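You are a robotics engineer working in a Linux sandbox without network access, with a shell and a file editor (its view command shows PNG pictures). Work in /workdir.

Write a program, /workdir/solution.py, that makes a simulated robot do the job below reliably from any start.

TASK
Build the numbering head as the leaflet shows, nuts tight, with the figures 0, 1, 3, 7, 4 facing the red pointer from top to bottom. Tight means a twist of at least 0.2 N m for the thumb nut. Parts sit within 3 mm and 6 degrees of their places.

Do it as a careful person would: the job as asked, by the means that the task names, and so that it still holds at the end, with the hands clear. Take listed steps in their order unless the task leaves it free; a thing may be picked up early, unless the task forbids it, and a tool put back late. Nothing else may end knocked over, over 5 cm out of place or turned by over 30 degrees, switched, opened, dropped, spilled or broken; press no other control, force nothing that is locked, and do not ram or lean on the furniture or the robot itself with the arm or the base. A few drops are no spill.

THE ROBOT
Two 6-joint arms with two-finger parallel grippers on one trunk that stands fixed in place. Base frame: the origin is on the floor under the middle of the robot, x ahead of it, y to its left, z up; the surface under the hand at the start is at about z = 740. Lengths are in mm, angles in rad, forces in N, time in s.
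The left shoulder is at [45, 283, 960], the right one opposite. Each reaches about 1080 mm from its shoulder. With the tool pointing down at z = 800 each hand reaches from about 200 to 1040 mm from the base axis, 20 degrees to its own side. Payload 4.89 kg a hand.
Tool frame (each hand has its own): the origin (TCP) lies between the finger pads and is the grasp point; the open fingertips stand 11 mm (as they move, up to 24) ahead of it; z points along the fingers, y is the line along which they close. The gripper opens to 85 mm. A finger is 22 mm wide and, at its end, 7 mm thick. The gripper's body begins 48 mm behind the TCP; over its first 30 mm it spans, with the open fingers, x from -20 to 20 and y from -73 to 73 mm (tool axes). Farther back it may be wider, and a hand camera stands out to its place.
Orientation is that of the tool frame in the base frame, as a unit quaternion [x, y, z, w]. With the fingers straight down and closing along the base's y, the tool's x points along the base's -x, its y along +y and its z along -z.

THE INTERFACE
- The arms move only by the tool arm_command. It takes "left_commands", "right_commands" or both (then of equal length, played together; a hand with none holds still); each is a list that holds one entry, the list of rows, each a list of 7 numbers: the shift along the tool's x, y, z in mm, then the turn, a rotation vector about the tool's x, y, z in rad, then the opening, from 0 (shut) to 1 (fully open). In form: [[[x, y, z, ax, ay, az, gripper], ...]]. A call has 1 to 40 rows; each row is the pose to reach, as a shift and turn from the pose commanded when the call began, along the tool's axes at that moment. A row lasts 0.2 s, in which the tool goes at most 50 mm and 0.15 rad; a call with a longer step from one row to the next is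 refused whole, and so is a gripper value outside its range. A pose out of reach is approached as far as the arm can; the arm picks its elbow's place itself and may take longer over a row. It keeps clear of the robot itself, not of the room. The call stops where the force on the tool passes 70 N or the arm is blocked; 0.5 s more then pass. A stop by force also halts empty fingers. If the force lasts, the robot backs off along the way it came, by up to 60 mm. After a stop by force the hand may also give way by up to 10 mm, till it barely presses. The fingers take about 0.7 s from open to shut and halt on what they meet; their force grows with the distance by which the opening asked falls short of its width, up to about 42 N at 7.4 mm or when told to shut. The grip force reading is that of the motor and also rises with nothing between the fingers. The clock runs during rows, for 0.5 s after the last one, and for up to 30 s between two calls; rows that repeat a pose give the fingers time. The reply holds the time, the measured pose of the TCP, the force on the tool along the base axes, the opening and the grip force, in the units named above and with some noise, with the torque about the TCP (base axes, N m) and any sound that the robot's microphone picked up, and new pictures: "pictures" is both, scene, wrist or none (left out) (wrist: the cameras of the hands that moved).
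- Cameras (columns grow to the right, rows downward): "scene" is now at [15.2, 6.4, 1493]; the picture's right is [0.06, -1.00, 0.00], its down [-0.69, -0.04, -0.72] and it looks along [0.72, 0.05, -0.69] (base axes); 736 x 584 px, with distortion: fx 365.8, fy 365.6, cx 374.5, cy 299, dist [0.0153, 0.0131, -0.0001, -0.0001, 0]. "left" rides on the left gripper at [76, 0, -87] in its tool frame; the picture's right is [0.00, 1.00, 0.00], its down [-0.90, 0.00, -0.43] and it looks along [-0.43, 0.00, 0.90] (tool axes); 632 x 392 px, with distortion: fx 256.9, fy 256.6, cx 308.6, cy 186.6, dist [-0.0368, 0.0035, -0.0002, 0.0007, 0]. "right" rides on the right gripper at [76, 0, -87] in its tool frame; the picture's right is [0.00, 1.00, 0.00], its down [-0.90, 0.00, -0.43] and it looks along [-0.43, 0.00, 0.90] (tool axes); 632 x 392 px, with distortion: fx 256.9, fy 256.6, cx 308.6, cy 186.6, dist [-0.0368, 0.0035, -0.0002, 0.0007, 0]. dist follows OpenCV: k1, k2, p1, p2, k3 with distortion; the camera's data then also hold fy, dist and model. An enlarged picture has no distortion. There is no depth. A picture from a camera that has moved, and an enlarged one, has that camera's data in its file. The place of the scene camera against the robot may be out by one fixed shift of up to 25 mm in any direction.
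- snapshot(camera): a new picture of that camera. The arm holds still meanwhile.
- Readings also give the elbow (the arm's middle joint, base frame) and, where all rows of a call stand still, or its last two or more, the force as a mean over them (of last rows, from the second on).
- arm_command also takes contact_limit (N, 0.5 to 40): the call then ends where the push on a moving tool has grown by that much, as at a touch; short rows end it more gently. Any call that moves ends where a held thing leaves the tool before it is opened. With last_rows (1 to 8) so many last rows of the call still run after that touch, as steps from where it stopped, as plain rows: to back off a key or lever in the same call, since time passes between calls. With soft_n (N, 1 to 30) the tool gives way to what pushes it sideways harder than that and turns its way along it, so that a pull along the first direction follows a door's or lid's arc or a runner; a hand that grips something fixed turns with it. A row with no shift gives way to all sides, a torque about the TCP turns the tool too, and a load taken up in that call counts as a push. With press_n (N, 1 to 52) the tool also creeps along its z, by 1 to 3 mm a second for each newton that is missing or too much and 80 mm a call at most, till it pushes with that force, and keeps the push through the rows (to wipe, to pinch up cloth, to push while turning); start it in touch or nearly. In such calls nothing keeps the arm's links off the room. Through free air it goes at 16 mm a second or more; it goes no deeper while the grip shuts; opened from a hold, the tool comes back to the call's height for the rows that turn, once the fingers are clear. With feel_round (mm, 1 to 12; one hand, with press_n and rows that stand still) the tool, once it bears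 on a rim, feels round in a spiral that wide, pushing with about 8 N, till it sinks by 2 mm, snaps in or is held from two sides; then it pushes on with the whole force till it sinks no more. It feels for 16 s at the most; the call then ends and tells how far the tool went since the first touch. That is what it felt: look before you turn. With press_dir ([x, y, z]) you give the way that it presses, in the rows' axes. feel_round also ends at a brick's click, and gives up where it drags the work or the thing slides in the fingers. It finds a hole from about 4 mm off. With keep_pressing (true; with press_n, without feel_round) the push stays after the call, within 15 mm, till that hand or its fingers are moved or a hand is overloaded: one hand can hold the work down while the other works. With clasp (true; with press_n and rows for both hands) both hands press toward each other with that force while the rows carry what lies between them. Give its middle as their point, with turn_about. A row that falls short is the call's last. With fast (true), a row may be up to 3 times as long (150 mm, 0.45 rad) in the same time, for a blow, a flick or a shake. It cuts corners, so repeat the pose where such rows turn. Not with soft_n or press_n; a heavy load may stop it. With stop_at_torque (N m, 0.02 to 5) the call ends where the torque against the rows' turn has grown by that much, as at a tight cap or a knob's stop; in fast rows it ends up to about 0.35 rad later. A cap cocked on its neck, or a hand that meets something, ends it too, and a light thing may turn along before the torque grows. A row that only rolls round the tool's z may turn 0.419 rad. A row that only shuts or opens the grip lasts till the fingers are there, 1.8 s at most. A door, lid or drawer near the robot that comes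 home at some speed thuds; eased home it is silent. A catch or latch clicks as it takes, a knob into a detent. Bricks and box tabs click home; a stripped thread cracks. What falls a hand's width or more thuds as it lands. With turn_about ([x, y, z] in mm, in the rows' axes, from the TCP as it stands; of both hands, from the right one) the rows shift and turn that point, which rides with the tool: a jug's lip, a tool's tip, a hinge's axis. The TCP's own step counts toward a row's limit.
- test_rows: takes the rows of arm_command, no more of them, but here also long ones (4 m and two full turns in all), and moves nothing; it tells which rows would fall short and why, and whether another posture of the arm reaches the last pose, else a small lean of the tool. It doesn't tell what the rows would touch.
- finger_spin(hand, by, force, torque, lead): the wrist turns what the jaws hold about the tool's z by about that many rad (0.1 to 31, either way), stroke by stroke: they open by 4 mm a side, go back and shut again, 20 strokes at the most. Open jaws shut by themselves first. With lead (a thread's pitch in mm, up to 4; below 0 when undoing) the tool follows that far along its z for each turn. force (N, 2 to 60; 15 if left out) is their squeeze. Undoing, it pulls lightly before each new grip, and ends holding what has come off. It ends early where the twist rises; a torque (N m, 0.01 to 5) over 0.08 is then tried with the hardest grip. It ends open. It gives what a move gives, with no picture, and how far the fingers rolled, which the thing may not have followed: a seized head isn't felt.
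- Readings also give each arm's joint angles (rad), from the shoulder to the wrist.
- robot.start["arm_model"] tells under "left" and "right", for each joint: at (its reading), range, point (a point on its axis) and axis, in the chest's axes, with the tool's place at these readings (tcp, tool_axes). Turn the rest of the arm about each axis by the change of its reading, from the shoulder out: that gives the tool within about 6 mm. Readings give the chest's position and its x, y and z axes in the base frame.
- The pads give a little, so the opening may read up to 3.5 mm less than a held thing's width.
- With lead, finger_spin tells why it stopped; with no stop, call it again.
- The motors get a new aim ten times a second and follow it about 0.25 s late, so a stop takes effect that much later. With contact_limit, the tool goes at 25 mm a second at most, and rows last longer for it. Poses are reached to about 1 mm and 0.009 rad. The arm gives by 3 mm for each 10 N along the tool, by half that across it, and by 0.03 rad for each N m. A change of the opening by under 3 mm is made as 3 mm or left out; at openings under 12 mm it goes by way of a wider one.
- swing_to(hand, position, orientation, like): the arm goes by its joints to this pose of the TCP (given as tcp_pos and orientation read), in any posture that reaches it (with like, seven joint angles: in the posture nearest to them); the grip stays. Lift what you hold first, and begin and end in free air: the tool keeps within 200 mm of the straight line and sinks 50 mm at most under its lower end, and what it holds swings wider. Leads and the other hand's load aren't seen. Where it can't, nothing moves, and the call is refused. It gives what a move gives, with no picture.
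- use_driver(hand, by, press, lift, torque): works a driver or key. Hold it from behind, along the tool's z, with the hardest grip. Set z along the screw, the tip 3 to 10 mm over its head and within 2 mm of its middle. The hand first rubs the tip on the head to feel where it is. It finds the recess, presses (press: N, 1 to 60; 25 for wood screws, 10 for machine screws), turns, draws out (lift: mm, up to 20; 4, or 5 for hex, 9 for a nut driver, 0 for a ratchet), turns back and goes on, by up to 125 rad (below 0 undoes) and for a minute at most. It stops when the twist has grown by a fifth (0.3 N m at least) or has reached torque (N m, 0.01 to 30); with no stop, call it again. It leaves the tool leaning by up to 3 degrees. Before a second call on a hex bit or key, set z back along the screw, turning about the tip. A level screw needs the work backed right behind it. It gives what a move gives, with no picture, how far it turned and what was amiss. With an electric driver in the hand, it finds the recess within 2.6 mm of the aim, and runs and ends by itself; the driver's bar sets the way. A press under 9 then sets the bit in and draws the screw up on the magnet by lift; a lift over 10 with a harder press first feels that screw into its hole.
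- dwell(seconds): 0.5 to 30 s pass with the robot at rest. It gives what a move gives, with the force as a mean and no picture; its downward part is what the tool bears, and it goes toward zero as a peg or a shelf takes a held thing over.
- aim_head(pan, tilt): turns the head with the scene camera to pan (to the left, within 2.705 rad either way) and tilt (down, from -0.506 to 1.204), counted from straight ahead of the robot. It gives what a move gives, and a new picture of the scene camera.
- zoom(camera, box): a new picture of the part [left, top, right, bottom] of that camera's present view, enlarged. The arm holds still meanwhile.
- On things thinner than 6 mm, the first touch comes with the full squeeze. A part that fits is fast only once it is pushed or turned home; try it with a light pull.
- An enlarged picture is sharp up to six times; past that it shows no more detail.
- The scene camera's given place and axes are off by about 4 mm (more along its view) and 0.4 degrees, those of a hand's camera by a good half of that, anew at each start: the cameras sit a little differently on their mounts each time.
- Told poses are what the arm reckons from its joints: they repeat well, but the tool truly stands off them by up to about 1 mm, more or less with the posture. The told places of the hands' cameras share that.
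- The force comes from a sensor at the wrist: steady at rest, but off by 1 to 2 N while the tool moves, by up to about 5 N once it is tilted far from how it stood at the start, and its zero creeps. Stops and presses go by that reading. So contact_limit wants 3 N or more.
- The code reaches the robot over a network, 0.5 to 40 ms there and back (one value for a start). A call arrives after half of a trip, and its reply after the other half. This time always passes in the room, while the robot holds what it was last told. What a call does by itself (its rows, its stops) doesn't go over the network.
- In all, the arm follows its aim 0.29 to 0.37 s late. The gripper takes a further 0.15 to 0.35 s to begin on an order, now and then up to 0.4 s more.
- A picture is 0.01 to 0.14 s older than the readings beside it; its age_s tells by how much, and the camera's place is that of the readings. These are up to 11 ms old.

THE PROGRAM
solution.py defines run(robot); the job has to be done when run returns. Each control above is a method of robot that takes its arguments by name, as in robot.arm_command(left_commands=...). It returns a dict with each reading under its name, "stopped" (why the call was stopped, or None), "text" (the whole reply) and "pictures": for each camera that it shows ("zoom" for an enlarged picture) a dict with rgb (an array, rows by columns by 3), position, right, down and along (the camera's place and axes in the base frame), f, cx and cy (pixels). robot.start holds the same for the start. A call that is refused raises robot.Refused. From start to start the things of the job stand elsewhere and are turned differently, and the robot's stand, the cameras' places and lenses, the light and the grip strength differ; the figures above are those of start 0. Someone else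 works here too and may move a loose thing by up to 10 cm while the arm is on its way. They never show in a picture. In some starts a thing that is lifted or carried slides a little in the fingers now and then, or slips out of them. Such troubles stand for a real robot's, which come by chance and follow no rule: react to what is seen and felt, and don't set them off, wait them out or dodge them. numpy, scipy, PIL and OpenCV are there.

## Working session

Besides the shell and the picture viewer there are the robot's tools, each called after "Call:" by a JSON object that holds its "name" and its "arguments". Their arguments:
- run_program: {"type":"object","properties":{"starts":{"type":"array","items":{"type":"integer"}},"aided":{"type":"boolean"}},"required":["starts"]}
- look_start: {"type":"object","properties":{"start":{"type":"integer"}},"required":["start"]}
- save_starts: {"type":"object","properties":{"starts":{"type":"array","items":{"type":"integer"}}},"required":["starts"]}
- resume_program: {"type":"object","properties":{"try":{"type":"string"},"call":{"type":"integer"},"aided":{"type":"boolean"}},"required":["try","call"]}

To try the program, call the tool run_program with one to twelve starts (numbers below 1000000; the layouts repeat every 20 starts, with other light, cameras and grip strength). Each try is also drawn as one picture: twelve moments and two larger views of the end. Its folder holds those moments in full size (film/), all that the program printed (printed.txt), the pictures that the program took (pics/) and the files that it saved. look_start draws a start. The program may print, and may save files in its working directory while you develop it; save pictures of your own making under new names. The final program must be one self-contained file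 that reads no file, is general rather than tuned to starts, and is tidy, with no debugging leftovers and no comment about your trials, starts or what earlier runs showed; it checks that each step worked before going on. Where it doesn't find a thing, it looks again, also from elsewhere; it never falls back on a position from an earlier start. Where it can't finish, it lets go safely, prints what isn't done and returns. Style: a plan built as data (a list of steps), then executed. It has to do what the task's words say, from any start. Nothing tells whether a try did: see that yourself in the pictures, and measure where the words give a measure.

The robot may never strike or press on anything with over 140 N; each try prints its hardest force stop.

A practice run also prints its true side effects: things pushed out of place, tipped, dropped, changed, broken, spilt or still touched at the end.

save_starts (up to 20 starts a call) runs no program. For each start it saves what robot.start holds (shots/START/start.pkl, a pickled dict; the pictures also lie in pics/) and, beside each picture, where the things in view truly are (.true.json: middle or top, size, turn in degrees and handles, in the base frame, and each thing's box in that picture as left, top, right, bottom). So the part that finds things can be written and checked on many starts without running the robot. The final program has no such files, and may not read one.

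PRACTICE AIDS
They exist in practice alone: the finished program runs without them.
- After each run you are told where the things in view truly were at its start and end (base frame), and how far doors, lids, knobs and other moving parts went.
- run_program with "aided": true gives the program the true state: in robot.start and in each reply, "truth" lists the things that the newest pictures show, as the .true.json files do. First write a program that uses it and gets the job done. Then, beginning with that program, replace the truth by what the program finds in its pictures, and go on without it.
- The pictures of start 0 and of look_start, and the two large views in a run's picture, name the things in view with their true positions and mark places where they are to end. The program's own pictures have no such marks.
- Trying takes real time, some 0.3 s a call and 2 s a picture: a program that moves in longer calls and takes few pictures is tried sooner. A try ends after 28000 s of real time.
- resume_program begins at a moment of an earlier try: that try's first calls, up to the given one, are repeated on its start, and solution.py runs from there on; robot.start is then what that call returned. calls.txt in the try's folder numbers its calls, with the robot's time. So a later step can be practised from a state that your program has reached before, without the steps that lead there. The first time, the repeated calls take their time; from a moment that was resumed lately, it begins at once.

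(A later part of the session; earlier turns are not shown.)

View /workdir/runs/021_start16/film.png

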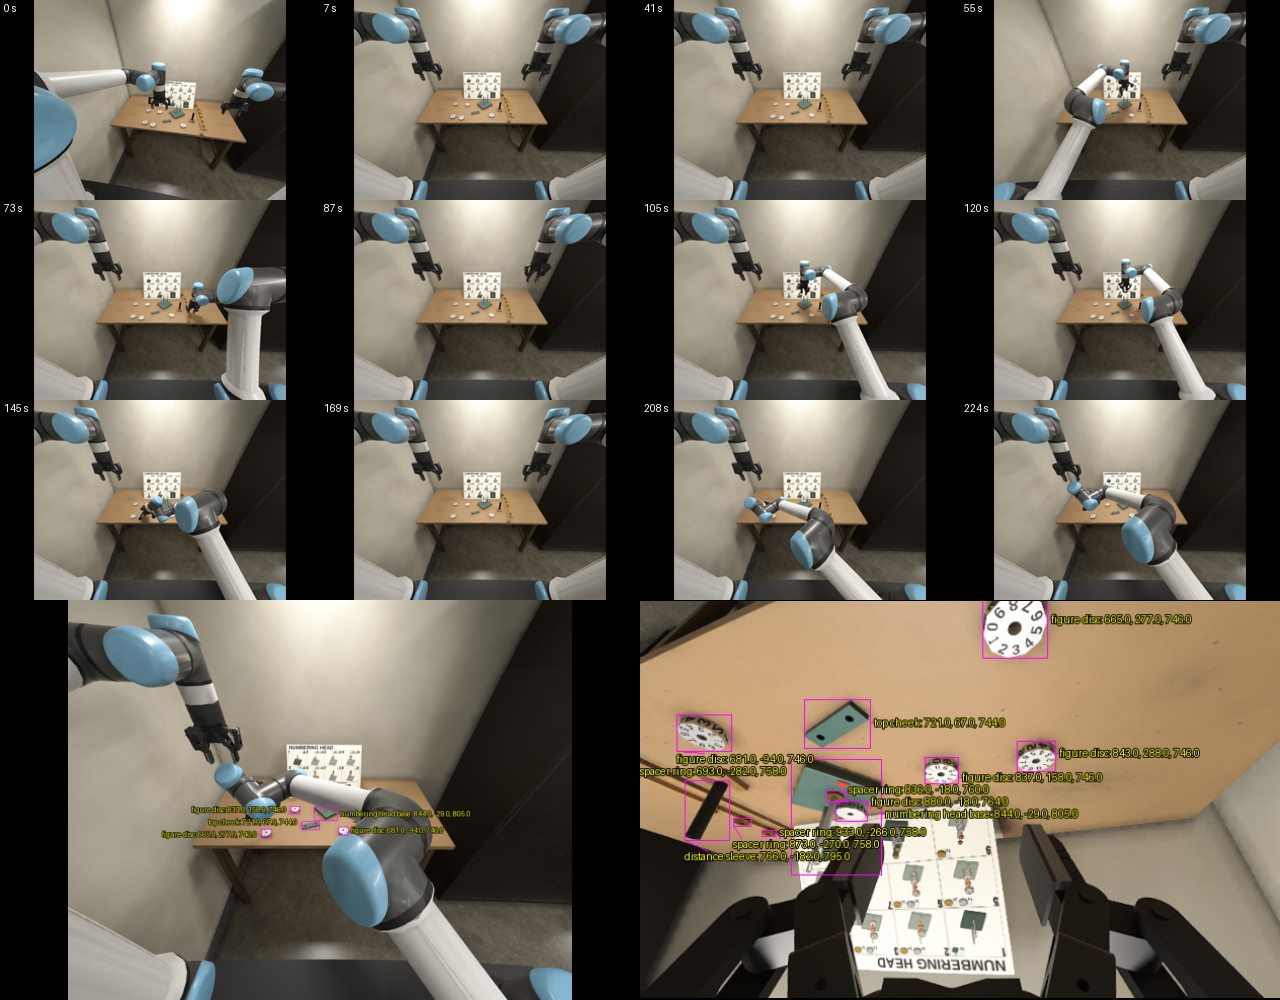

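```bash
cd /workdir && for n in 0 2 5 7 11 13 18; do echo "== $n"; python3 - $n <<'E'
import sys,re
n=sys.argv[1]; last=None; prev=[]
for l in open('runs/021_start%s/log.txt'%n):
    w=l.split()
    if w[2]=='survey':
        last=re.findall(r'(\w+)\[([^\]]*)\]',l); last=[(a,[round(float(x)) for x in b.split()]) for a,b in last if a!='a']
    if w[2] in('DROP',): print(' '.join(w)[:90])
    if w[2]=='TROUBLE' and ('no way' in l or 'pads' in l or 'slipped' in l or 'where it' in l):
        kind=[k for k in('ring','disc') if k in l][0]
        s=' '.join(w)+' <- '+' | '.join(prev[-2:])
        if 'no way' in l: s=' '.join(w)+str([b for a,b in last if a in(kind,'board')])
        print('   ',s[:260])
    if w[2] in('part','grip'): prev.append(' '.join(w[:1]+w[2:]))
E
done | awk '!s[substr($0,14)]++' | cut -c1-250
```

```text
== 0
34 t77 DROP spacer ring 4 12 [ 807.48 -222.15 868.75 0.03 0. ]
77 t149 DROP figure disc 18 54 [632.43 79.83 802.79 0.28 -0.63]
    98 t189 TROUBLE no way to grip the figure disc[[938, -243, 744], [706, 501, 746], [775, 167, 746], [663, 305, 746], [720, 34, 746], [626, 82, 746]]
142 t270 DROP spacer ring 3 13 [ 839.02 -201.61 824.04 0.04 0. ]
186 t340 DROP figure disc 17 34 [708.27 130.27 802.71 1.41 -0.16]
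232 t428 DROP spacer ring 13 15 [ 782.09 -132.35 914.83 0.04 0. ]
    263 t492 TROUBLE no way to grip the spacer ring[[938, -243, 744], [1058, -237, 758], [998, -240, 758]]
305 t558 DROP figure disc 13 31 [717.02 -5.96 803.6 -1.88 0.16]
348 t624 DROP spacer ring 8 19 [ 959.82 -202.09 914.96 0.05 0.47]
    409 t760 TROUBLE no way to grip the spacer ring[[938, -243, 744]]
    431 t793 TROUBLE no way to grip the spacer ring[[938, -243, 744], [794, -142, 760]]
    445 t821 TROUBLE no way to grip the spacer ring[[938, -243, 744], [794, -142, 760], [763, -104, 825]]
502 t914 DROP figure disc 32 36 [753.99 -30.48 916.81 1.08 -0. ]
    535 t960 TROUBLE no way to grip the spacer ring[[938, -243, 744], [763, -104, 825]]
    575 t1013 TROUBLE no way to grip the spacer ring[[938, -243, 744], [763, -104, 825]]
33 t77 DROP spacer ring 3 18 [ 737.54 -265.04 802.04 0.11 0. ]
75 t144 DROP figure disc 2 17 [682.27 -35.39 803.49 -1.73 -0.63]
116 t216 DROP spacer ring 1 17 [ 762.97 -299.37 802.09 0.11 0. ]
    135 t246 TROUBLE no way to grip the spacer ring[[807, -338, 744], [927, -328, 758], [807, -339, 758], [867, -333, 758], [754, -322, 750]]
154 t281 DROP figure disc 11 21 [762.61 70.86 915.66 -0.75 0.16]
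34 t80 DROP spacer ring 13 16 [ 757.87 -184.07 914.58 -0.65 0. ]
    77 t156 TROUBLE the figure disc isn't where it was <- 72 part disc[740.73 241.82 746.29] y-136.2 a[0. 0.] 0.96 | 77 part disc[746.84 240.37 746.37] y-136.1 a[-0. -0.] 0.03
102 t210 DROP figure disc 13 20 [754.43 -34.4 915.39 -1.12 -0. ]
144 t274 DROP spacer ring 8 15 [ 734.64 -212.38 846.49 -2.24 0.01]
    163 t304 TROUBLE no way to grip the spacer ring[[809, -357, 744], [929, -344, 758], [809, -358, 758], [869, -351, 758], [743, -213, 742]]
187 t351 DROP figure disc 25 37 [782.46 6.77 827.89 1.72 0.16]
34 t78 DROP spacer ring 7 19 [808.12 -27.95 802.98 0.46 0.16]
    50 t103 TROUBLE no way to grip the spacer ring[[891, -201, 744], [890, -201, 758], [830, -207, 758], [951, -195, 758], [1011, -189, 758], [803, -62, 742]]
    74 t150 TROUBLE the spacer ring isn't where it was <- 71 part ring[840.84 174.01 771.52] y-115.5 a[-20. -53.3] 0.57 | 74 part nut[838.66 162.56 753.73] y-114.2 a[-22.2 -51.8] 0.21
120 t233 DROP figure disc 16 18 [810.97 120.84 919.14 0.89 0.62]
    160 t295 TROUBLE no way to grip the spacer ring[[891, -201, 744], [891, -201, 758], [951, -195, 758], [1011, -189, 758]]
183 t338 DROP figure disc 10 19 [765.93 259.98 913.15 -1.5 0. ]
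    209 t383 TROUBLE the figure disc isn't between the pads <- 205 part disc[740.58 302.16 747.74] y18.5 a[-0. -0.] 0.99 | 207 grip [-0.55 0.05 -0.07] 49.30 [-1.7, 2.0, -0.6]
34 t79 DROP spacer ring 10 15 [813.22 -25.72 891.51 0.02 -0. ]
    60 t122 TROUBLE the spacer ring slipped out of the fingers <- 56 part ring[813.8 -26.85 743.96] y-0.8 a[0. 0.] 0.81 | 58 grip [-0.4 -0.35 0.47] 25.90 [-0.5, 0.0, 1.5]
106 t207 DROP figure disc 20 21 [828.6 77. 917.53 0.91 -0.63]
149 t281 DROP spacer ring 5 12 [837.27 -27.77 894.51 1.54 -0. ]
    172 t324 TROUBLE the spacer ring isn't between the pads <- 147 grip [ 0.52 0.37 -0.73] 24.80 [0.2, 0.5, 0.9] | 170 grip [-0.14 0.23 -0.26] 10.10 [-1.8, 2.0, 0.6]
195 t364 DROP figure disc 20 25 [799. 126.67 915.99 0.26 -0. ]
292 t518 DROP spacer ring 9 10 [819.27 75.42 917.74 1.54 0. ]
    317 t556 TROUBLE the spacer ring isn't between the pads <- 313 part ring[894.89 101.16 744. ] y-0.8 a[0. 0.] 0.91 | 315 grip [-0.59 -0.36 2.27] 0.00 [-0.8, 0.1, 5.5]
    356 t620 TROUBLE no way to grip the spacer ring[[888, -185, 744], [1008, -189, 758], [888, -188, 758], [948, -188, 758], [903, 92, 742]]
    364 t636 TROUBLE no way to grip the spacer ring[[888, -185, 744], [1008, -189, 758], [948, -188, 758], [903, 92, 742]]
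    380 t669 TROUBLE no way to grip the spacer ring[[888, -185, 744], [1008, -188, 758], [903, 92, 742], [948, -188, 758]]
33 t79 DROP spacer ring 3 19 [ 774.19 -149.25 803.16 -0.23 0.16]
76 t152 DROP figure disc 16 33 [746.5 44.46 916.6 -0.02 0.63]
    100 t200 TROUBLE the figure disc isn't between the pads <- 96 part disc[690.25 0.1 746.74] y-7.3 a[-0. -0.] 0.87 | 98 grip [-0.43 0.51 0.03] 49.30 [1.6, -0.6, -3.0]
    119 t232 TROUBLE the figure disc isn't where it was <- 117 part disc[732.55 425.4 746.53] y-115.7 a[0. 0.] 0.87 | 119 part disc[736.85 421.91 762.03] y-45.5 a[-31. 34.6] 0.17
160 t310 DROP spacer ring 3 19 [ 815.53 -159.6 803.38 -0.24 0.16]
205 t394 DROP figure disc 24 28 [805.45 125.82 918.69 -2.51 -0.16]
258 t484 DROP spacer ring 13 19 [851.93 -55.49 914.09 -0.25 0.16]
308 t566 DROP figure disc 6 15 [875.83 186.57 848.87 0. 0.16]
351 t636 DROP spacer ring 13 19 [872.55 -60.5 914.27 -0.23 0.16]
394 t705 DROP figure disc 3 20 [882.63 351.37 801.39 1.4 -0. ]
437 t779 DROP spacer ring 16 21 [878.79 -27.73 914.52 -0.24 0.16]
    480 t854 TROUBLE the figure disc isn't between the pads <- 476 part disc[689.71 0.66 746.72] y-7.2 a[-0. -0.] 0.90 | 478 grip [ 0.05 0.23 -0.07] 49.30 [1.3, 0.3, -2.6]
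    503 t900 TROUBLE the figure disc isn't between the pads <- 499 part disc[690.01 0.6 746.66] y28.9 a[-0. -0.] 0.98 | 501 grip [ 0.4 0.22 -0.07] 49.30 [1.7, 0.0, -3.7]
526 t934 DROP figure disc 8 13 [772.51 30.23 915.04 -0.84 0. ]
569 t1001 DROP distance sleeve 8 16 [820.32 -3.71 910.6 0.03 0. ]
614 t1064 DROP top cheek 11 25 [823.09 -42.21 804.29 -0.02 -0.01]
658 t1127 DROP thumb nut 7 15 [771.8 -36.44 873.38 0.24 -0. ]
720 t1375 DROP thumb nut 9 19 [996.47 -93.93 916.63 -0. 0.78]
34 t80 DROP spacer ring 7 13 [ 735.42 -251.44 914.19 -0.03 0.01]
79 t156 DROP figure disc 19 27 [780.79 -70.12 872.83 -0.87 0.63]
121 t222 DROP spacer ring 9 12 [ 788.2 -202.99 914.43 -0.02 0. ]
143 t262 DROP figure disc 6 27 [821.96 130.76 803.85 0.83 -0.16]
    170 t323 TROUBLE the figure disc isn't between the pads <- 166 part disc[827.77 159.46 753.24] y-154.4 a[-18. 3.7] 0.91 | 168 grip [0.24 0.22 0.66] 49.30 [-1.5, -1.8, -1.7]
```

```bash
cd /workdir && ./build.sh && cp dev/sol.py solution.py && wc -l dev/p*.py && cat build.sh && cat dev/p1_head.py dev/p2*.py dev/p3*.py
```

```text
   16 dev/p1_head.py
   42 dev/p2_geom.py
  234 dev/p3_shapes.py
  192 dev/p4_vision.py
  151 dev/p5_survey.py
  237 dev/p6_arm.py
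  372 dev/p7_bench.py
  179 dev/p8_plan.py
  377 dev/p9_job.py
 1800 total
#!/bin/bash
# dev/sol.py = parts + logging; dev/final.py = parts without the note() lines
cd /workdir; cat dev/p[0-9]*.py dev/debug_tail.py > dev/sol.py
cat dev/p[0-9]*.py | grep -v '^ *note(' > dev/final.py
"""Builds the numbering head: five rings and figure discs, sleeve, cheek, two nuts.

Things are first found with the head camera, then measured with a hand camera by
fitting their known outlines to the picture.  A tool pose is [x, y, z, yaw, tilt]:
yaw turns about the vertical, tilt about the line along which the fingers close.
Lengths are in mm, angles in rad.
"""
from collections.abc import Callable
from dataclasses import dataclass, field, replace
from functools import cached_property, lru_cache, partial
from itertools import combinations

import cv2
import numpy as np
from scipy.spatial.transform import Rotation

# ---------------------------------------------------------------- geometry

UP = np.array([0.0, 0.0, 1.0])
norm = np.linalg.norm


class Trouble(Exception):
    """A step did not go as planned; the table has to be looked at again."""


def unit(vector):
    return vector / norm(vector, axis=-1, keepdims=True)


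def wrap(angle):
    return (angle + np.pi) % (2 * np.pi) - np.pi


def heading(angle):
    return np.array([np.cos(angle), np.sin(angle), 0.0])


def bearing(vector):
    return np.arctan2(vector[1], vector[0])


def turn(rotation_vector):
    return cv2.Rodrigues(np.asarray(rotation_vector, float))[0]


def tool_axes(pose):
    """The tool's axes as columns; with tilt > 0 the fingers lean away from the camera."""
    ahead = heading(pose[3])
    along = np.sin(pose[4]) * ahead - np.cos(pose[4]) * UP
    across = -np.cos(pose[4]) * ahead - np.sin(pose[4]) * UP
    return np.column_stack([across, heading(pose[3] + np.pi / 2), along])


def shifted(pose, shift):
    return np.concatenate([pose[:3] + shift, pose[3:]])


# ---------------------------------------------------------------- the parts

def circle(radius, count=48):
    angles = np.arange(count) * 2 * np.pi / count
    return radius * np.column_stack([np.cos(angles), np.sin(angles)])


def polygon(corners, spacing):
    """The outline through the corners, with points put in between."""
    corners = np.asarray(corners, float)
    return np.vstack([np.linspace(a, b, int(np.ceil(norm(b - a) / spacing)), endpoint=False)
                      for a, b in zip(corners, np.roll(corners, -1, axis=0))])


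def rectangle(length, width, spacing):
    return polygon(np.array([[1, 1], [-1, 1], [-1, -1], [1, -1]]) * [length / 2, width / 2], spacing)


def at_height(outline, z):
    return np.column_stack([outline, np.full(len(outline), float(z))])


def sides(outline, z):
    """Middle points and directions of the pieces of a closed outline."""
    start = at_height(outline, z)
    end = np.roll(start, -1, axis=0)
    return (start + end) / 2, unit(end - start)


def uprights(xy, low, high):
    """Points and directions along a line parallel to z."""
    heights = np.arange(low + 1, high - 0.5, 2.0)
    return np.array([[*xy, z] for z in heights]).reshape(-1, 3), np.tile(UP, (len(heights), 1))


def prism_edges(outline, low, high, eye):
    """The rims and the outermost upright edges of a prism, as far as they are seen from eye."""
    found = []
    for sign, z in ((1, high), (-1, low)):
        points, along = sides(outline, z)
        facing = np.sum((eye - points) * np.cross(along, UP), axis=1) > 0
        seen = facing | (sign * (eye[2] - z) > 0)
        found.append((points[seen], along[seen]))
    return found + [uprights(corner, low, high) for corner in outline[facing != np.roll(facing, 1)]]


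def joined(edges):
    return tuple(np.vstack(column) for column in zip(*edges))


@dataclass(eq=False)
class Shape:
    """A prism about z, centred on its origin; its lowest part may be a narrower foot.

    slide tells how far it can sink between the pads and still be held.
    """
    name: str
    outline: np.ndarray
    height: float
    width: float
    colour: str
    holes: tuple = ()
    faces: int = 0
    foot: float = 0.0
    slide: float = 0.0
    one_way_up: bool = False

    def edges(self, eye):
        """Points and directions of the edges that can be seen from eye."""
        top, under = self.height / 2, self.foot - self.height / 2
        found = prism_edges(self.outline, under, top, eye)
        if abs(eye[2]) - top > 0.25 * norm(eye):
            found += [sides(circle(radius, 32) + [x, 0], np.sign(eye[2]) * top) for x, radius in self.holes]
        if self.foot:
            points, along = joined(prism_edges(circle(FOOT_RADIUS, 32), -top, under, eye))
            passing = points + (eye - points) * (under - points[:, 2:]) / (eye[2] - points[:, 2:])
            in_sight = (points[:, 2] < under) & ((eye[2] < under) | (norm(passing[:, :2], axis=1) > self.width / 2))
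            stands_out = (points @ eye > -top * eye[2]) | (-eye[2] < 0.6 * norm(eye))
            found.append((points[in_sight & stands_out], along[in_sight & stands_out]))
        return joined(found)

    def corners(self):
        return np.vstack([at_height(self.outline, sign * self.height / 2) for sign in (1, -1)])

    def gap_to(self, points):
        """The distance from the box round it to the nearest of the points."""
        return norm(np.maximum(abs(points) - [*self.outline.max(axis=0), self.height / 2], 0), axis=1).min()

    @cached_property
    def skin(self):
        """Points all over its top and sides, for keeping clear of it."""
        spacing = max(4.0, self.width / 30)
        x, y = np.meshgrid(*(np.arange(-limit, limit, spacing) for limit in self.outline.max(axis=0)))
        inside = [cv2.pointPolygonTest(np.float32(self.outline), xy, False) > 0 for xy in zip(x.flat, y.flat)]
        levels = np.linspace(self.height / 2, -self.height / 2, int(self.height / 6) + 1)
        return np.vstack([at_height(np.column_stack([x.flat, y.flat])[inside], self.height / 2)]
                         + [at_height(self.outline[::2], z) for z in levels])


class BaseShape(Shape):
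    """The plate with its pointer and posts; x runs towards the pointer."""

    def edges(self, eye):
        top = self.height / 2
        points, along = sides(self.outline, top)
        outward = np.cross(along, UP)
        facing = np.sum((eye - points) * outward, axis=1) > 0
        core = points - FILLET * outward - UP * np.where(facing, self.height - FILLET, FILLET)[:, None]
        graze = unit(np.cross(along, eye - core))
        graze *= np.sign(np.sum(graze * (core - [0, 0, 0]), axis=1))[:, None]
        found = [(core + FILLET * graze, along), sides(polygon(POINTER, 2.0), top + 1)]
        tip = top + POST_HEIGHT
        for x, radius in POSTS.values():
            side = unit(np.cross(UP, eye - [x, 0, 0]))[:2]
            for sign in (1, -1):
                found.append(uprights([x, 0] + sign * radius * side, top + 20, tip - THREAD_LENGTH))
                found.append(uprights([x, 0] + sign * THREAD_RADIUS * side, tip - THREAD_LENGTH, tip - 1))
            found.append(sides(circle(TIP_RADIUS, 24) + [x, 0], tip))
        return joined(found)


class StackedShape(BaseShape):
    """The base with the cheek on top of the stack."""

    def edges(self, eye):
        rim = sides(CHEEK.outline[::2] + [MIDWAY, 0], self.height / 2 + SLEEVE.height + CHEEK.height - 0.5)
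        return joined([super().edges(eye), rim])


FILLET, FOOT_RADIUS = 3.5, 8.0
POINTER = [(41.0, 0.0), (60.0, -9.0), (60.0, 9.0)]
POSTS = {"front": (14.0, 5.0), "rear": (-40.0, 3.95)}
MIDWAY = -13.0
POST_HEIGHT, THREAD_LENGTH, THREAD_RADIUS, TIP_RADIUS = 111.0, 20.0, 4.0, 3.0

BASE = BaseShape("base", rectangle(130, 110, 4.0), 18, 110, "green")
STACKED_BASE = StackedShape("base", BASE.outline, BASE.height, BASE.width, BASE.colour)
RING = Shape("spacer ring", circle(13), 5, 26, "brass", ((0, 5.3),))
NUT = Shape("thumb nut", circle(13), 14, 26, "brass", ((0, 4.3),), foot=4, one_way_up=True)
SLEEVE = Shape("distance sleeve", circle(9), 90, 18, "black", ((0, 4.5),), slide=30)
CHEEK = Shape("top cheek", rectangle(86, 26, 2.5), 8, 26, "green", ((-27, 4.85), (27, 4.85)), faces=2)
DISC = Shape("figure disc", polygon(circle(24.2, 20)[1::2], 2.5), 13, 46.8, "white", ((0, 5.3),), faces=10,
             one_way_up=True)
POST = Shape("post", circle(5, 16), POST_HEIGHT, 10, "steel")
BOARD = Shape("spacer board", rectangle(300, 60, 2.5), 8, 60, "wood")
RAIL = Shape("rail", rectangle(290, 14, 2.0), 8, 14, "wood")
STAND = Shape("peg stand", circle(35), 10, 70, "wood")
PEG = Shape("peg", circle(4, 16), 20, 8, "wood")
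LEAFLET = Shape("leaflet", rectangle(298, 421, 6.0), 2, 421, "white")
COUNTS = {RING: 5, DISC: 5, SLEEVE: 1, CHEEK: 1, NUT: 2}

TABLE_Z = 740.0
PLATE_Z = TABLE_Z + BASE.height
TIP_Z = PLATE_Z + POST_HEIGHT
RAIL_Z = TABLE_Z + BOARD.height + RAIL.height
LEAFLET_LEAN = 0.48


@dataclass(eq=False)
class Thing:
    shape: Shape
    centre: np.ndarray
    axes: np.ndarray = field(default_factory=lambda: np.eye(3))

    @property
    def yaw(self):
        return bearing(self.axes[:, 0])

    @property
    def lean(self):
        return np.arccos(np.clip(self.axes[2, 2], -1, 1))

    @property
    def is_flat(self):
        return np.sin(self.lean) < 0.07

    @property
    def bottom(self):
        return self.corners()[:, 2].min()

    @property
    def top(self):
        return self.corners()[:, 2].max()

    def place(self, points):
        return np.asarray(points, float) @ self.axes.T + self.centre

    def local(self, points):
        return (points - self.centre) @ self.axes

    def corners(self):
        return self.place(self.shape.corners())

    def distance(self, other):
        return norm((self.centre - other.centre)[:2])


def standing(shape, spot, floor=TABLE_Z, yaw=0.0):
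    return Thing(shape, np.array([spot[0], spot[1], floor + shape.height / 2]), turn(yaw * UP))


def lying(shape, spot, floor, axes):
    thing = Thing(shape, np.array([spot[0], spot[1], 0.0]), axes)
    return Thing(shape, thing.centre + (floor - thing.bottom) * UP, axes)


@lru_cache
def ways_to_lie(shape):
    """Orientations, a few mm of outline apart, in which a fallen part may have come to rest."""
    step = min(0.35, 7 / norm(shape.corners(), axis=1).max())
    found = []
    for lean in np.linspace(0, np.pi, 2 * int(np.pi / 2 / step) + 1):
        if shape.one_way_up or lean < 1.6:
            count = int(2 * np.pi * (1 if shape.faces == 2 else np.sin(lean)) / step) + 1
            yaws = np.arange(count) * 2 * np.pi / count if count > 1 or not shape.faces else (0, 0.21, 0.42)
            found += [turn(yaw * UP) @ turn([0, lean, 0]) for yaw in yaws]
    if shape is CHEEK:
        found = [axes for axes in found if axes[2, 2] > 0.7]
        found += [turn(yaw * UP) @ turn([roll, 0, 0]) for roll in (0.4, 0.8) for yaw in np.arange(0, 2 * np.pi, step)]
    return found


def overturned(thing):
    return Thing(thing.shape, thing.centre, thing.axes * [1, -1, -1])


def levelled(thing):
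    """The thing quite flat if it nearly is, and counted as upright if either side may be up."""
    if not thing.is_flat:
        return thing
    flat = Thing(thing.shape, thing.centre, turn(thing.yaw * UP))
    return overturned(flat) if thing.shape.one_way_up and thing.lean > 1 else flat
```

```bash
cd /workdir && cat dev/p4*.py dev/p5*.py
```

```text
# ---------------------------------------------------------------- measuring in pictures

USUAL_BRIGHTNESS, MOST_GAIN = 85.0, 3.0


class View:
    """A camera without distortion; axes holds its right, down and along as columns, gain lifts edges in dim places."""

    def __init__(self, picture, eye=None, axes=None):
        self.rgb = picture["rgb"]
        self.eye = np.array(picture["position"] if eye is None else eye, float)
        self.axes = camera_axes(picture) if axes is None else axes
        self.f, self.middle = picture["f"], np.array([picture["cx"], picture["cy"]])
        self.size = np.array(self.rgb.shape[1::-1])
        self.cover = np.zeros(self.rgb.shape[:2], np.float32)
        self.smooth = cv2.GaussianBlur(self.rgb.astype(np.float32), (0, 0), 1.0)
        self.gain = np.clip(USUAL_BRIGHTNESS / cv2.blur(self.smooth.mean(axis=2) + 5, (41, 41)), 1, MOST_GAIN)

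    def project(self, points):
        seen = (points - self.eye) @ self.axes
        return self.middle + self.f * seen[..., :2] / np.maximum(seen[..., 2:], 1.0)

    def box_round(self, points):
        """The zoom box that holds the points."""
        pixels = np.clip(self.project(points), 0, self.size)
        low = np.minimum(np.floor(pixels.min(axis=0)), self.size - 24)
        return [int(v) for v in (*low, *np.maximum(np.ceil(pixels.max(axis=0)), low + 24))]

    def hide(self, points):
        """Leaves out of all measuring what lies behind the convex body with these corners."""
        pixels = np.clip(self.project(points), -2e4, 2e4).astype(np.int32)
        body = cv2.fillConvexPoly(np.zeros_like(self.cover), cv2.convexHull(pixels), float(points[:, 2].max()))
        self.cover = np.maximum(self.cover, cv2.dilate(body, np.ones((5, 5))))

    def shows(self, points):
        pixels = self.project(points)
        inside = np.all((pixels >= 2) & (pixels < self.size - 3), axis=-1)
        return inside & (points[..., 2] > sample(self.cover, pixels, cv2.INTER_NEAREST))

    def edge_maps(self, blur, count=8):
        """For each of count directions, how clearly there is an edge across it."""
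        image = cv2.GaussianBlur(self.smooth, (0, 0), blur)
        gx, gy = (cv2.Sobel(image, -1, dx, 1 - dx) * (self.gain[..., None] * blur / 8) for dx in (1, 0))
        xx, xy, yy = (np.sum(a * b, axis=2) for a, b in ((gx, gx), (gx, gy), (gy, gy)))
        maps = []
        for angle in np.arange(count) * np.pi / count:
            c, s = np.cos(angle), np.sin(angle)
            across = np.maximum(c * c * xx + 2 * c * s * xy + s * s * yy, 0)
            maps.append(np.sqrt(across) * across / (xx + yy + 1e-3) / (np.sqrt(xx + yy) + 12))
        return np.array(maps, np.float32)


def camera_axes(picture):
    return Rotation.from_matrix(np.column_stack([picture[k] for k in ("right", "down", "along")])).as_matrix()


def sample(image, pixels, how=cv2.INTER_LINEAR):
    flat = pixels.reshape(-1, pixels.shape[-2], 2).astype(np.float32)
    return cv2.remap(image, flat, None, how).reshape(pixels.shape[:-1] + image.shape[2:])


def seen_edges(view, thing):
    """The thing's edge points in space, their pixels and the edge normals in the picture."""
    eye = thing.local(view.eye)
    points, along = thing.shape.edges(eye)
    crosswise = abs(along @ unit(eye)) < 0.97
    points, along = points[crosswise], along[crosswise]
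    pixels = view.project(thing.place(points))
    tangent = unit(view.project(thing.place(points + 0.1 * along)) - pixels + 1e-9)
    return thing.place(points), pixels, tangent[:, ::-1] * [1, -1]


def search(view, guesses, span, plane, keep):
    """Slides each guess by up to span in a plane; returns those that lie best on edges."""
    plane = np.eye(3)[:2] if plane is None else plane
    pixel = norm(guesses[0].centre - view.eye) / view.f
    step = max(span / 20, 2.5 * pixel)
    maps = view.edge_maps(round(0.7 * step / pixel))
    ticks = np.arange(-np.ceil(span / step), np.ceil(span / step) + 1) * step
    shifts = np.stack(np.meshgrid(ticks, ticks), axis=-1) @ plane
    peaks = []
    for guess in guesses:
        points, _, normals = seen_edges(view, guess)
        way = np.round(np.arctan2(normals[:, 1], normals[:, 0]) / np.pi * len(maps)).astype(int) % len(maps)
        points = points + shifts[:, :, None]
        column, row = np.moveaxis(np.clip(np.round(view.project(points)), 0, view.size - 1).astype(int), -1, 0)
        score = np.where(view.shows(points), maps[way, row, column], 0.15).mean(axis=-1)
        for i, j in zip(*np.nonzero(score >= cv2.dilate(score, np.ones((3, 3))))):
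            peaks.append((score[i, j], Thing(guess.shape, guess.centre + shifts[i, j], guess.axes)))
    return [thing for _, thing in sorted(peaks, key=lambda peak: -peak[0])[:keep]], step / pixel


def edge_offsets(view, pixels, normals, window):
    """How far along each normal the nearest clear edge lies, and how clear it is."""
    offsets = np.arange(-window - 1.5, window + 1.6, 0.5)
    line = pixels[:, None] + offsets[:, None] * normals[:, None]
    aside = normals[:, None, ::-1] * [1, -1]
    profile = sum(sample(view.smooth, line + k * aside) for k in (-2, 0, 2)) / 3
    slope = norm(profile[:, 2:] - profile[:, :-2], axis=-1) * sample(view.gain, pixels[:, None])
    before, here, after = slope[:, :-2], slope[:, 1:-1], slope[:, 2:]
    offsets = offsets[2:-2]
    clearness = np.where((here >= before) & (here > after), here ** 2 / (here ** 2 + 16), 0)
    best = np.argmax(clearness * here ** 0.3 * np.exp(-(offsets / window) ** 2), axis=1)
    before, here, after, clearness = (a[np.arange(len(best)), best] for a in (before, here, after, clearness))
    between = np.clip(0.5 * (before - after) / np.minimum(before - 2 * here + after, -1e-6), -0.5, 0.5)
    return offsets[best] + 0.5 * between, clearness


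def refine(view, guess, slack, frame, window):
    """Fits a thing to the picture's edges; returns it and the share of its edges that agree.

    slack tells how far it may be expected to shift along and turn about the frame's axes.
    """
    thing, state = guess, np.zeros(6)
    for window in np.geomspace(max(window, 4.0), 2.0, 7):
        points, pixels, normals = seen_edges(view, thing)
        shown = view.shows(points)
        if shown.sum() < 30:
            return thing, 0.0
        points, pixels, normals = points[shown], pixels[shown], normals[shown]
        offsets, clearness = edge_offsets(view, pixels, normals, window)
        moves = [*frame.T, *(np.cross(axis, points - thing.centre) for axis in frame.T)]
        slopes = np.column_stack([np.sum((view.project(points + 1e-3 * move) - pixels) * normals, axis=1)
                                  for move in moves]) * 1e3
        change = np.zeros(6)
        for _ in range(4):
            weight = clearness / (1 + ((offsets - slopes @ change) / (0.4 * window)) ** 2) ** 2
            weighted = slopes.T * weight * 2 / window
            change = np.linalg.solve(weighted @ slopes + np.diag(slack ** -2.0),
                                     weighted @ offsets - state / slack ** 2)
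        state += change
        thing = Thing(guess.shape, guess.centre + frame @ state[:3], turn(frame @ state[3:]) @ guess.axes)
    return thing, float(np.mean(clearness * np.exp(-((offsets - slopes @ change) / 1.2) ** 2)))


def measure(view, guesses, span, slack, frame=np.eye(3), plane=None, likely=lambda thing: 1.0):
    """The best fit near any of the guesses, and the share of its edges that agree, times how likely it is."""
    starts, window = search(view, guesses, span, plane, keep=4 + len(guesses) // 15)
    fits = [refine(view, start, np.array(slack, float), frame, 2 * window) for start in starts]
    return max(((thing, quality * likely(thing)) for thing, quality in fits), key=lambda fit: fit[1])


def drawn_figures():
    """The figures 0 to 9 as they are printed on a disc, 4 pixels to the mm."""
    cells = np.zeros((10, 40, 30), np.float32)
    for figure, cell in enumerate(cells):
        page = cv2.putText(np.zeros((150, 150), np.uint8), str(figure), (20, 120), cv2.FONT_HERSHEY_SIMPLEX, 4, 1, 15)
        left, top, width, height = cv2.boundingRect(page)
        half = 6 if figure == 1 else 11
        cell[4:36, 15 - half:15 + half] = cv2.resize(page[top:top + height, left:left + width], (2 * half, 32))
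        cell[:] = cv2.GaussianBlur(cell, (0, 0), 1.5)
    return cells.reshape(10, -1)


FIGURES = drawn_figures()
FIGURE_STEP = np.pi / 5


def figure_cells(view, disc):
    """The brightness all over the ten places on the disc's top where figures stand, and which of them are seen."""
    out, aside = np.meshgrid(17.5 + (np.arange(40) - 19.5) / 4, (np.arange(30) - 14.5) / 4, indexing="ij")
    cell = np.column_stack([out.ravel(), aside.ravel(), np.full(out.size, DISC.height / 2)])
    points = np.array([disc.place(cell @ turn(k * FIGURE_STEP * UP).T) for k in range(10)])
    return sample(view.smooth, view.project(points)).sum(axis=2), view.shows(points).all(axis=1)


def read_disc(view, disc):
    """The disc with its x turned to the figure 0, or None if its figures can't be made out."""
    cells, shown = figure_cells(view, disc)
    if shown.sum() < 4:
        return None
    ink, drawn = (unit(values - values.mean(axis=1, keepdims=True) + 1e-6) for values in (-cells, FIGURES))
    scores = np.array([np.sum(ink * np.roll(drawn, k, axis=0), axis=1)[shown].mean() for k in range(10)])
    second, best = np.argsort(scores)[-2:]
    note("read", scores[best], scores[best] - scores[second], np.median((cells.std(axis=1) / cells.mean(axis=1))[shown]))
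    if scores[best] - scores[second] < 0.1:
        return None
    return Thing(DISC, disc.centre, disc.axes @ turn(best * FIGURE_STEP * UP))


def figures_on_top(view, disc):
    """The disc with its z to the side that bears the figures, as far as this view tells."""
    facing = unit(view.eye - disc.centre) @ disc.axes[:, 2]
    seen = disc if facing > 0 else overturned(disc)
    cells, shown = figure_cells(view, seen)
    if abs(facing) < 0.3 or shown.sum() < 4:
        return disc
    if np.median((cells.std(axis=1) / cells.mean(axis=1))[shown]) < 0.04:
        return overturned(seen)
    return read_disc(view, seen) or seen


# ---------------------------------------------------------------- finding things on the table

CELL = 2.0
BURNT = 248.0
GRID = np.stack(np.meshgrid(np.arange(450, 1300, CELL), np.arange(-900, 900, CELL), [0.0], indexing="ij"), -1)[:, :, 0]


def tint(rgb):
    """Redness, yellowness and lightness."""
    logs = np.log(rgb + 8)
    return np.stack([logs[..., 0] - logs[..., 1], logs[..., 1] - logs[..., 2], logs.mean(axis=-1)], axis=-1)


def colours(views, table):
    """For each of one camera's views, which pixels have which of the things' colours, judged against the table's."""
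    points = GRID + TABLE_Z * UP
    samples = [sample(view.smooth, view.project(points))[table & view.shows(points)] for view in views]
    wood = np.vstack(samples)
    wood = wood[wood[:, 0] > 1.2 * wood[:, 2]]
    if not len(wood):
        raise Trouble("the table isn't seen")
    hue = np.median(tint(wood[wood[:, 0] <= max(BURNT, wood[:, 0].min())]), axis=0)[:2]
    for view, seen in zip(views, samples):
        red, yellow, light = np.moveaxis(tint(view.smooth) - [*hue, np.median(tint(seen)[:, 2])], 2, 0)
        burnt = view.smooth > BURNT
        yield {"wood": ((abs(red) < 0.07) | burnt[..., 0]) & (abs(yellow) < 0.1) & (light > -0.7),
               "white": (red < -0.08) & (red > -0.32) & (yellow < -0.13) & (light > -0.7) | burnt[..., 2],
               "green": (red < -0.3) & (light < 0.2) & ~burnt[..., 0],
               "brass": (yellow > 0.33) & (light > -1.3),
               "black": light < -1.1}


class TableMap:
    """The colours that some cameras' views show, laid out as if seen from straight above."""

    def __init__(self, cameras, table=None):
        ahead = (abs(GRID[..., 0] - 820) < 140) & (abs(GRID[..., 1]) < 520)
        self.views = [view for views in cameras for view in views]
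        self.colours = [classes for views in cameras for classes in colours(views, ahead if table is None else table)]
        self.table = table
        if table is None:
            wood = largest_patch(self.layer("wood", TABLE_Z), 12)
            middle, size, angle = cv2.minAreaRect(cv2.findNonZero(wood))
            corners = cv2.boxPoints((middle, (size[0] - 20 / CELL, size[1] - 20 / CELL), angle))
            self.table = cv2.fillConvexPoly(np.zeros_like(wood), corners.astype(np.int32), 1) > 0

    def layer(self, colour, z):
        """Where the colour is seen, if it lies at that height."""
        points, found = GRID + z * UP, np.zeros(GRID.shape[:2], bool)
        for view, classes in zip(self.views, self.colours):
            seen = sample(classes[colour].astype(np.uint8), view.project(points), cv2.INTER_NEAREST) > 0
            found |= seen & view.shows(points)
        return found.astype(np.uint8)

    def hide(self, points):
        for view in self.views:
            view.hide(points)

    def shows(self, thing):
        return any(view.shows(thing.corners()).mean() > 0.8 for view in self.views)

    def best_view(self, thing):
        return max(self.views, key=lambda view: view.shows(thing.corners()).mean()
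                   - 0.1 * norm(view.project(thing.centre) / view.size - 0.5))

    def leaflet(self):
        """The leaflet, found by its white foot; it leans back from there."""
        found = self.matches("white", TABLE_Z, rectangle(40, LEAFLET.width + 6, 50), np.arange(-8, 9) * 0.025, 0.25)
        if not found:
            raise Trouble("the leaflet isn't seen")
        spot, yaw = found[0]
        axes = turn(yaw * UP) @ turn([0, LEAFLET_LEAN - np.pi / 2, 0])
        foot = spot + TABLE_Z * UP - 22 * heading(yaw)
        return Thing(LEAFLET, foot + LEAFLET.outline[:, 0].max() * axes[:, 0], axes)

    def base(self):
        """Where the plate of the base lies, roughly."""
        share = cv2.blur(self.layer("green", PLATE_Z - 5).astype(np.float32), (65, 65)) * self.table
        if share.max() < 0.4:
            raise Trouble("the base isn't seen")
        return GRID.reshape(-1, 3)[share.argmax()]

    def matches(self, colour, z, outline, yaws=(0.0,), least=0.35):
        """Places and yaws at which the colour fills an outline but not the band round it."""
        layer, half = self.layer(colour, z).astype(np.float32), int(norm(outline, axis=1).max() / CELL) + 10
        scores = []
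        for yaw in yaws:
            corners = np.round((at_height(outline, 0) @ turn(yaw * UP).T)[:, 1::-1] / CELL + half)
            inside = cv2.fillConvexPoly(np.zeros((2 * half + 1,) * 2, np.float32), corners.astype(np.int32), 1)
            band = cv2.dilate(inside, np.ones((15, 15))) - inside
            scores.append(cv2.filter2D(layer, -1, inside / inside.sum() - band / band.sum()))
        best, score = np.argmax(scores, axis=0), np.max(scores, axis=0) * self.table
        return [(GRID[at], yaws[best[at]]) for at in peaks(score, least, 1.7 * outline.max())]

    def sleeves(self):
        """Places where something black stands upright."""
        points = GRID + (TABLE_Z + 15) * UP
        shares = []
        for view, classes in zip(self.views, self.colours):
            black = cv2.blur(classes["black"].astype(np.float32), (5, 5))
            column = np.mean([sample(black, view.project(points + z * UP)) for z in range(-5, 86, 10)], axis=0)
            beside = np.maximum(*(np.roll(column, cells, axis=1) for cells in (-12, 12)))
            shares.append((column - 0.6 * beside) * self.table * view.shows(points))
        return [GRID[at] for at in peaks(np.max(shares, axis=0), 0.6, 150)]

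    def patches(self, colour):
        """The few places where most of the colour is seen."""
        share = cv2.blur(self.layer(colour, TABLE_Z + 8).astype(np.float32), (11, 11)) * self.table
        return [GRID[at] for at in peaks(share, 0.2, 55)[:4]]

    def parts(self, base):
        """All loose parts that are seen, each with the place it was seen from."""
        groups = [[standing(DISC, spot, yaw=yaw) for yaw in (0, 0.21, 0.42)]
                  for spot, _ in self.matches("white", TABLE_Z + DISC.height, circle(22))]
        groups += [[standing(RING, spot, RAIL_Z), standing(NUT, spot)]
                   for spot, _ in self.matches("brass", TABLE_Z + NUT.height, RING.outline)]
        groups += [[standing(SLEEVE, spot, TABLE_Z + STAND.height)] for spot in self.sleeves()]
        found = [self.fit(group) for group in groups]
        self.hide(base.corners())
        found += [self.fit([standing(CHEEK, spot, yaw=yaw + more) for more in (-0.1, 0, 0.1)])
                  for spot, yaw in self.matches("green", TABLE_Z + CHEEK.height, CHEEK.outline, HALF_TURN)]
        return [(thing, eye) for thing, eye, quality in found if quality > 0.38]

    def fit(self, guesses):
        view = self.best_view(guesses[0])
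        thing, quality = measure(view, guesses, 12, LYING_FLAT)
        return thing, view.eye, quality


HALF_TURN = np.arange(18) * np.pi / 18
LYING_FLAT = (5, 5, 0.1, 0.001, 0.001, 0.1)


def largest_patch(mask, narrowest):
    """The largest connected patch of the mask, without its thin offshoots."""
    mask = cv2.morphologyEx(mask, cv2.MORPH_OPEN, np.ones((int(narrowest / CELL) | 1,) * 2))
    count, labels, stats, _ = cv2.connectedComponentsWithStats(mask)
    if count < 2:
        raise Trouble("the table isn't seen")
    return (labels == 1 + stats[1:, cv2.CC_STAT_AREA].argmax()).astype(np.uint8)


def peaks(score, least, apart):
    """The grid cells where the score is highest, no two of them close together."""
    score, found = cv2.GaussianBlur(score.astype(np.float32), (0, 0), 1.0), []
    while score.max() > least and len(found) < 12:
        found.append(np.unravel_index(score.argmax(), score.shape))
        cv2.circle(score, (int(found[-1][1]), int(found[-1][0])), int(apart / CELL), 0, cv2.FILLED)
    return found
```

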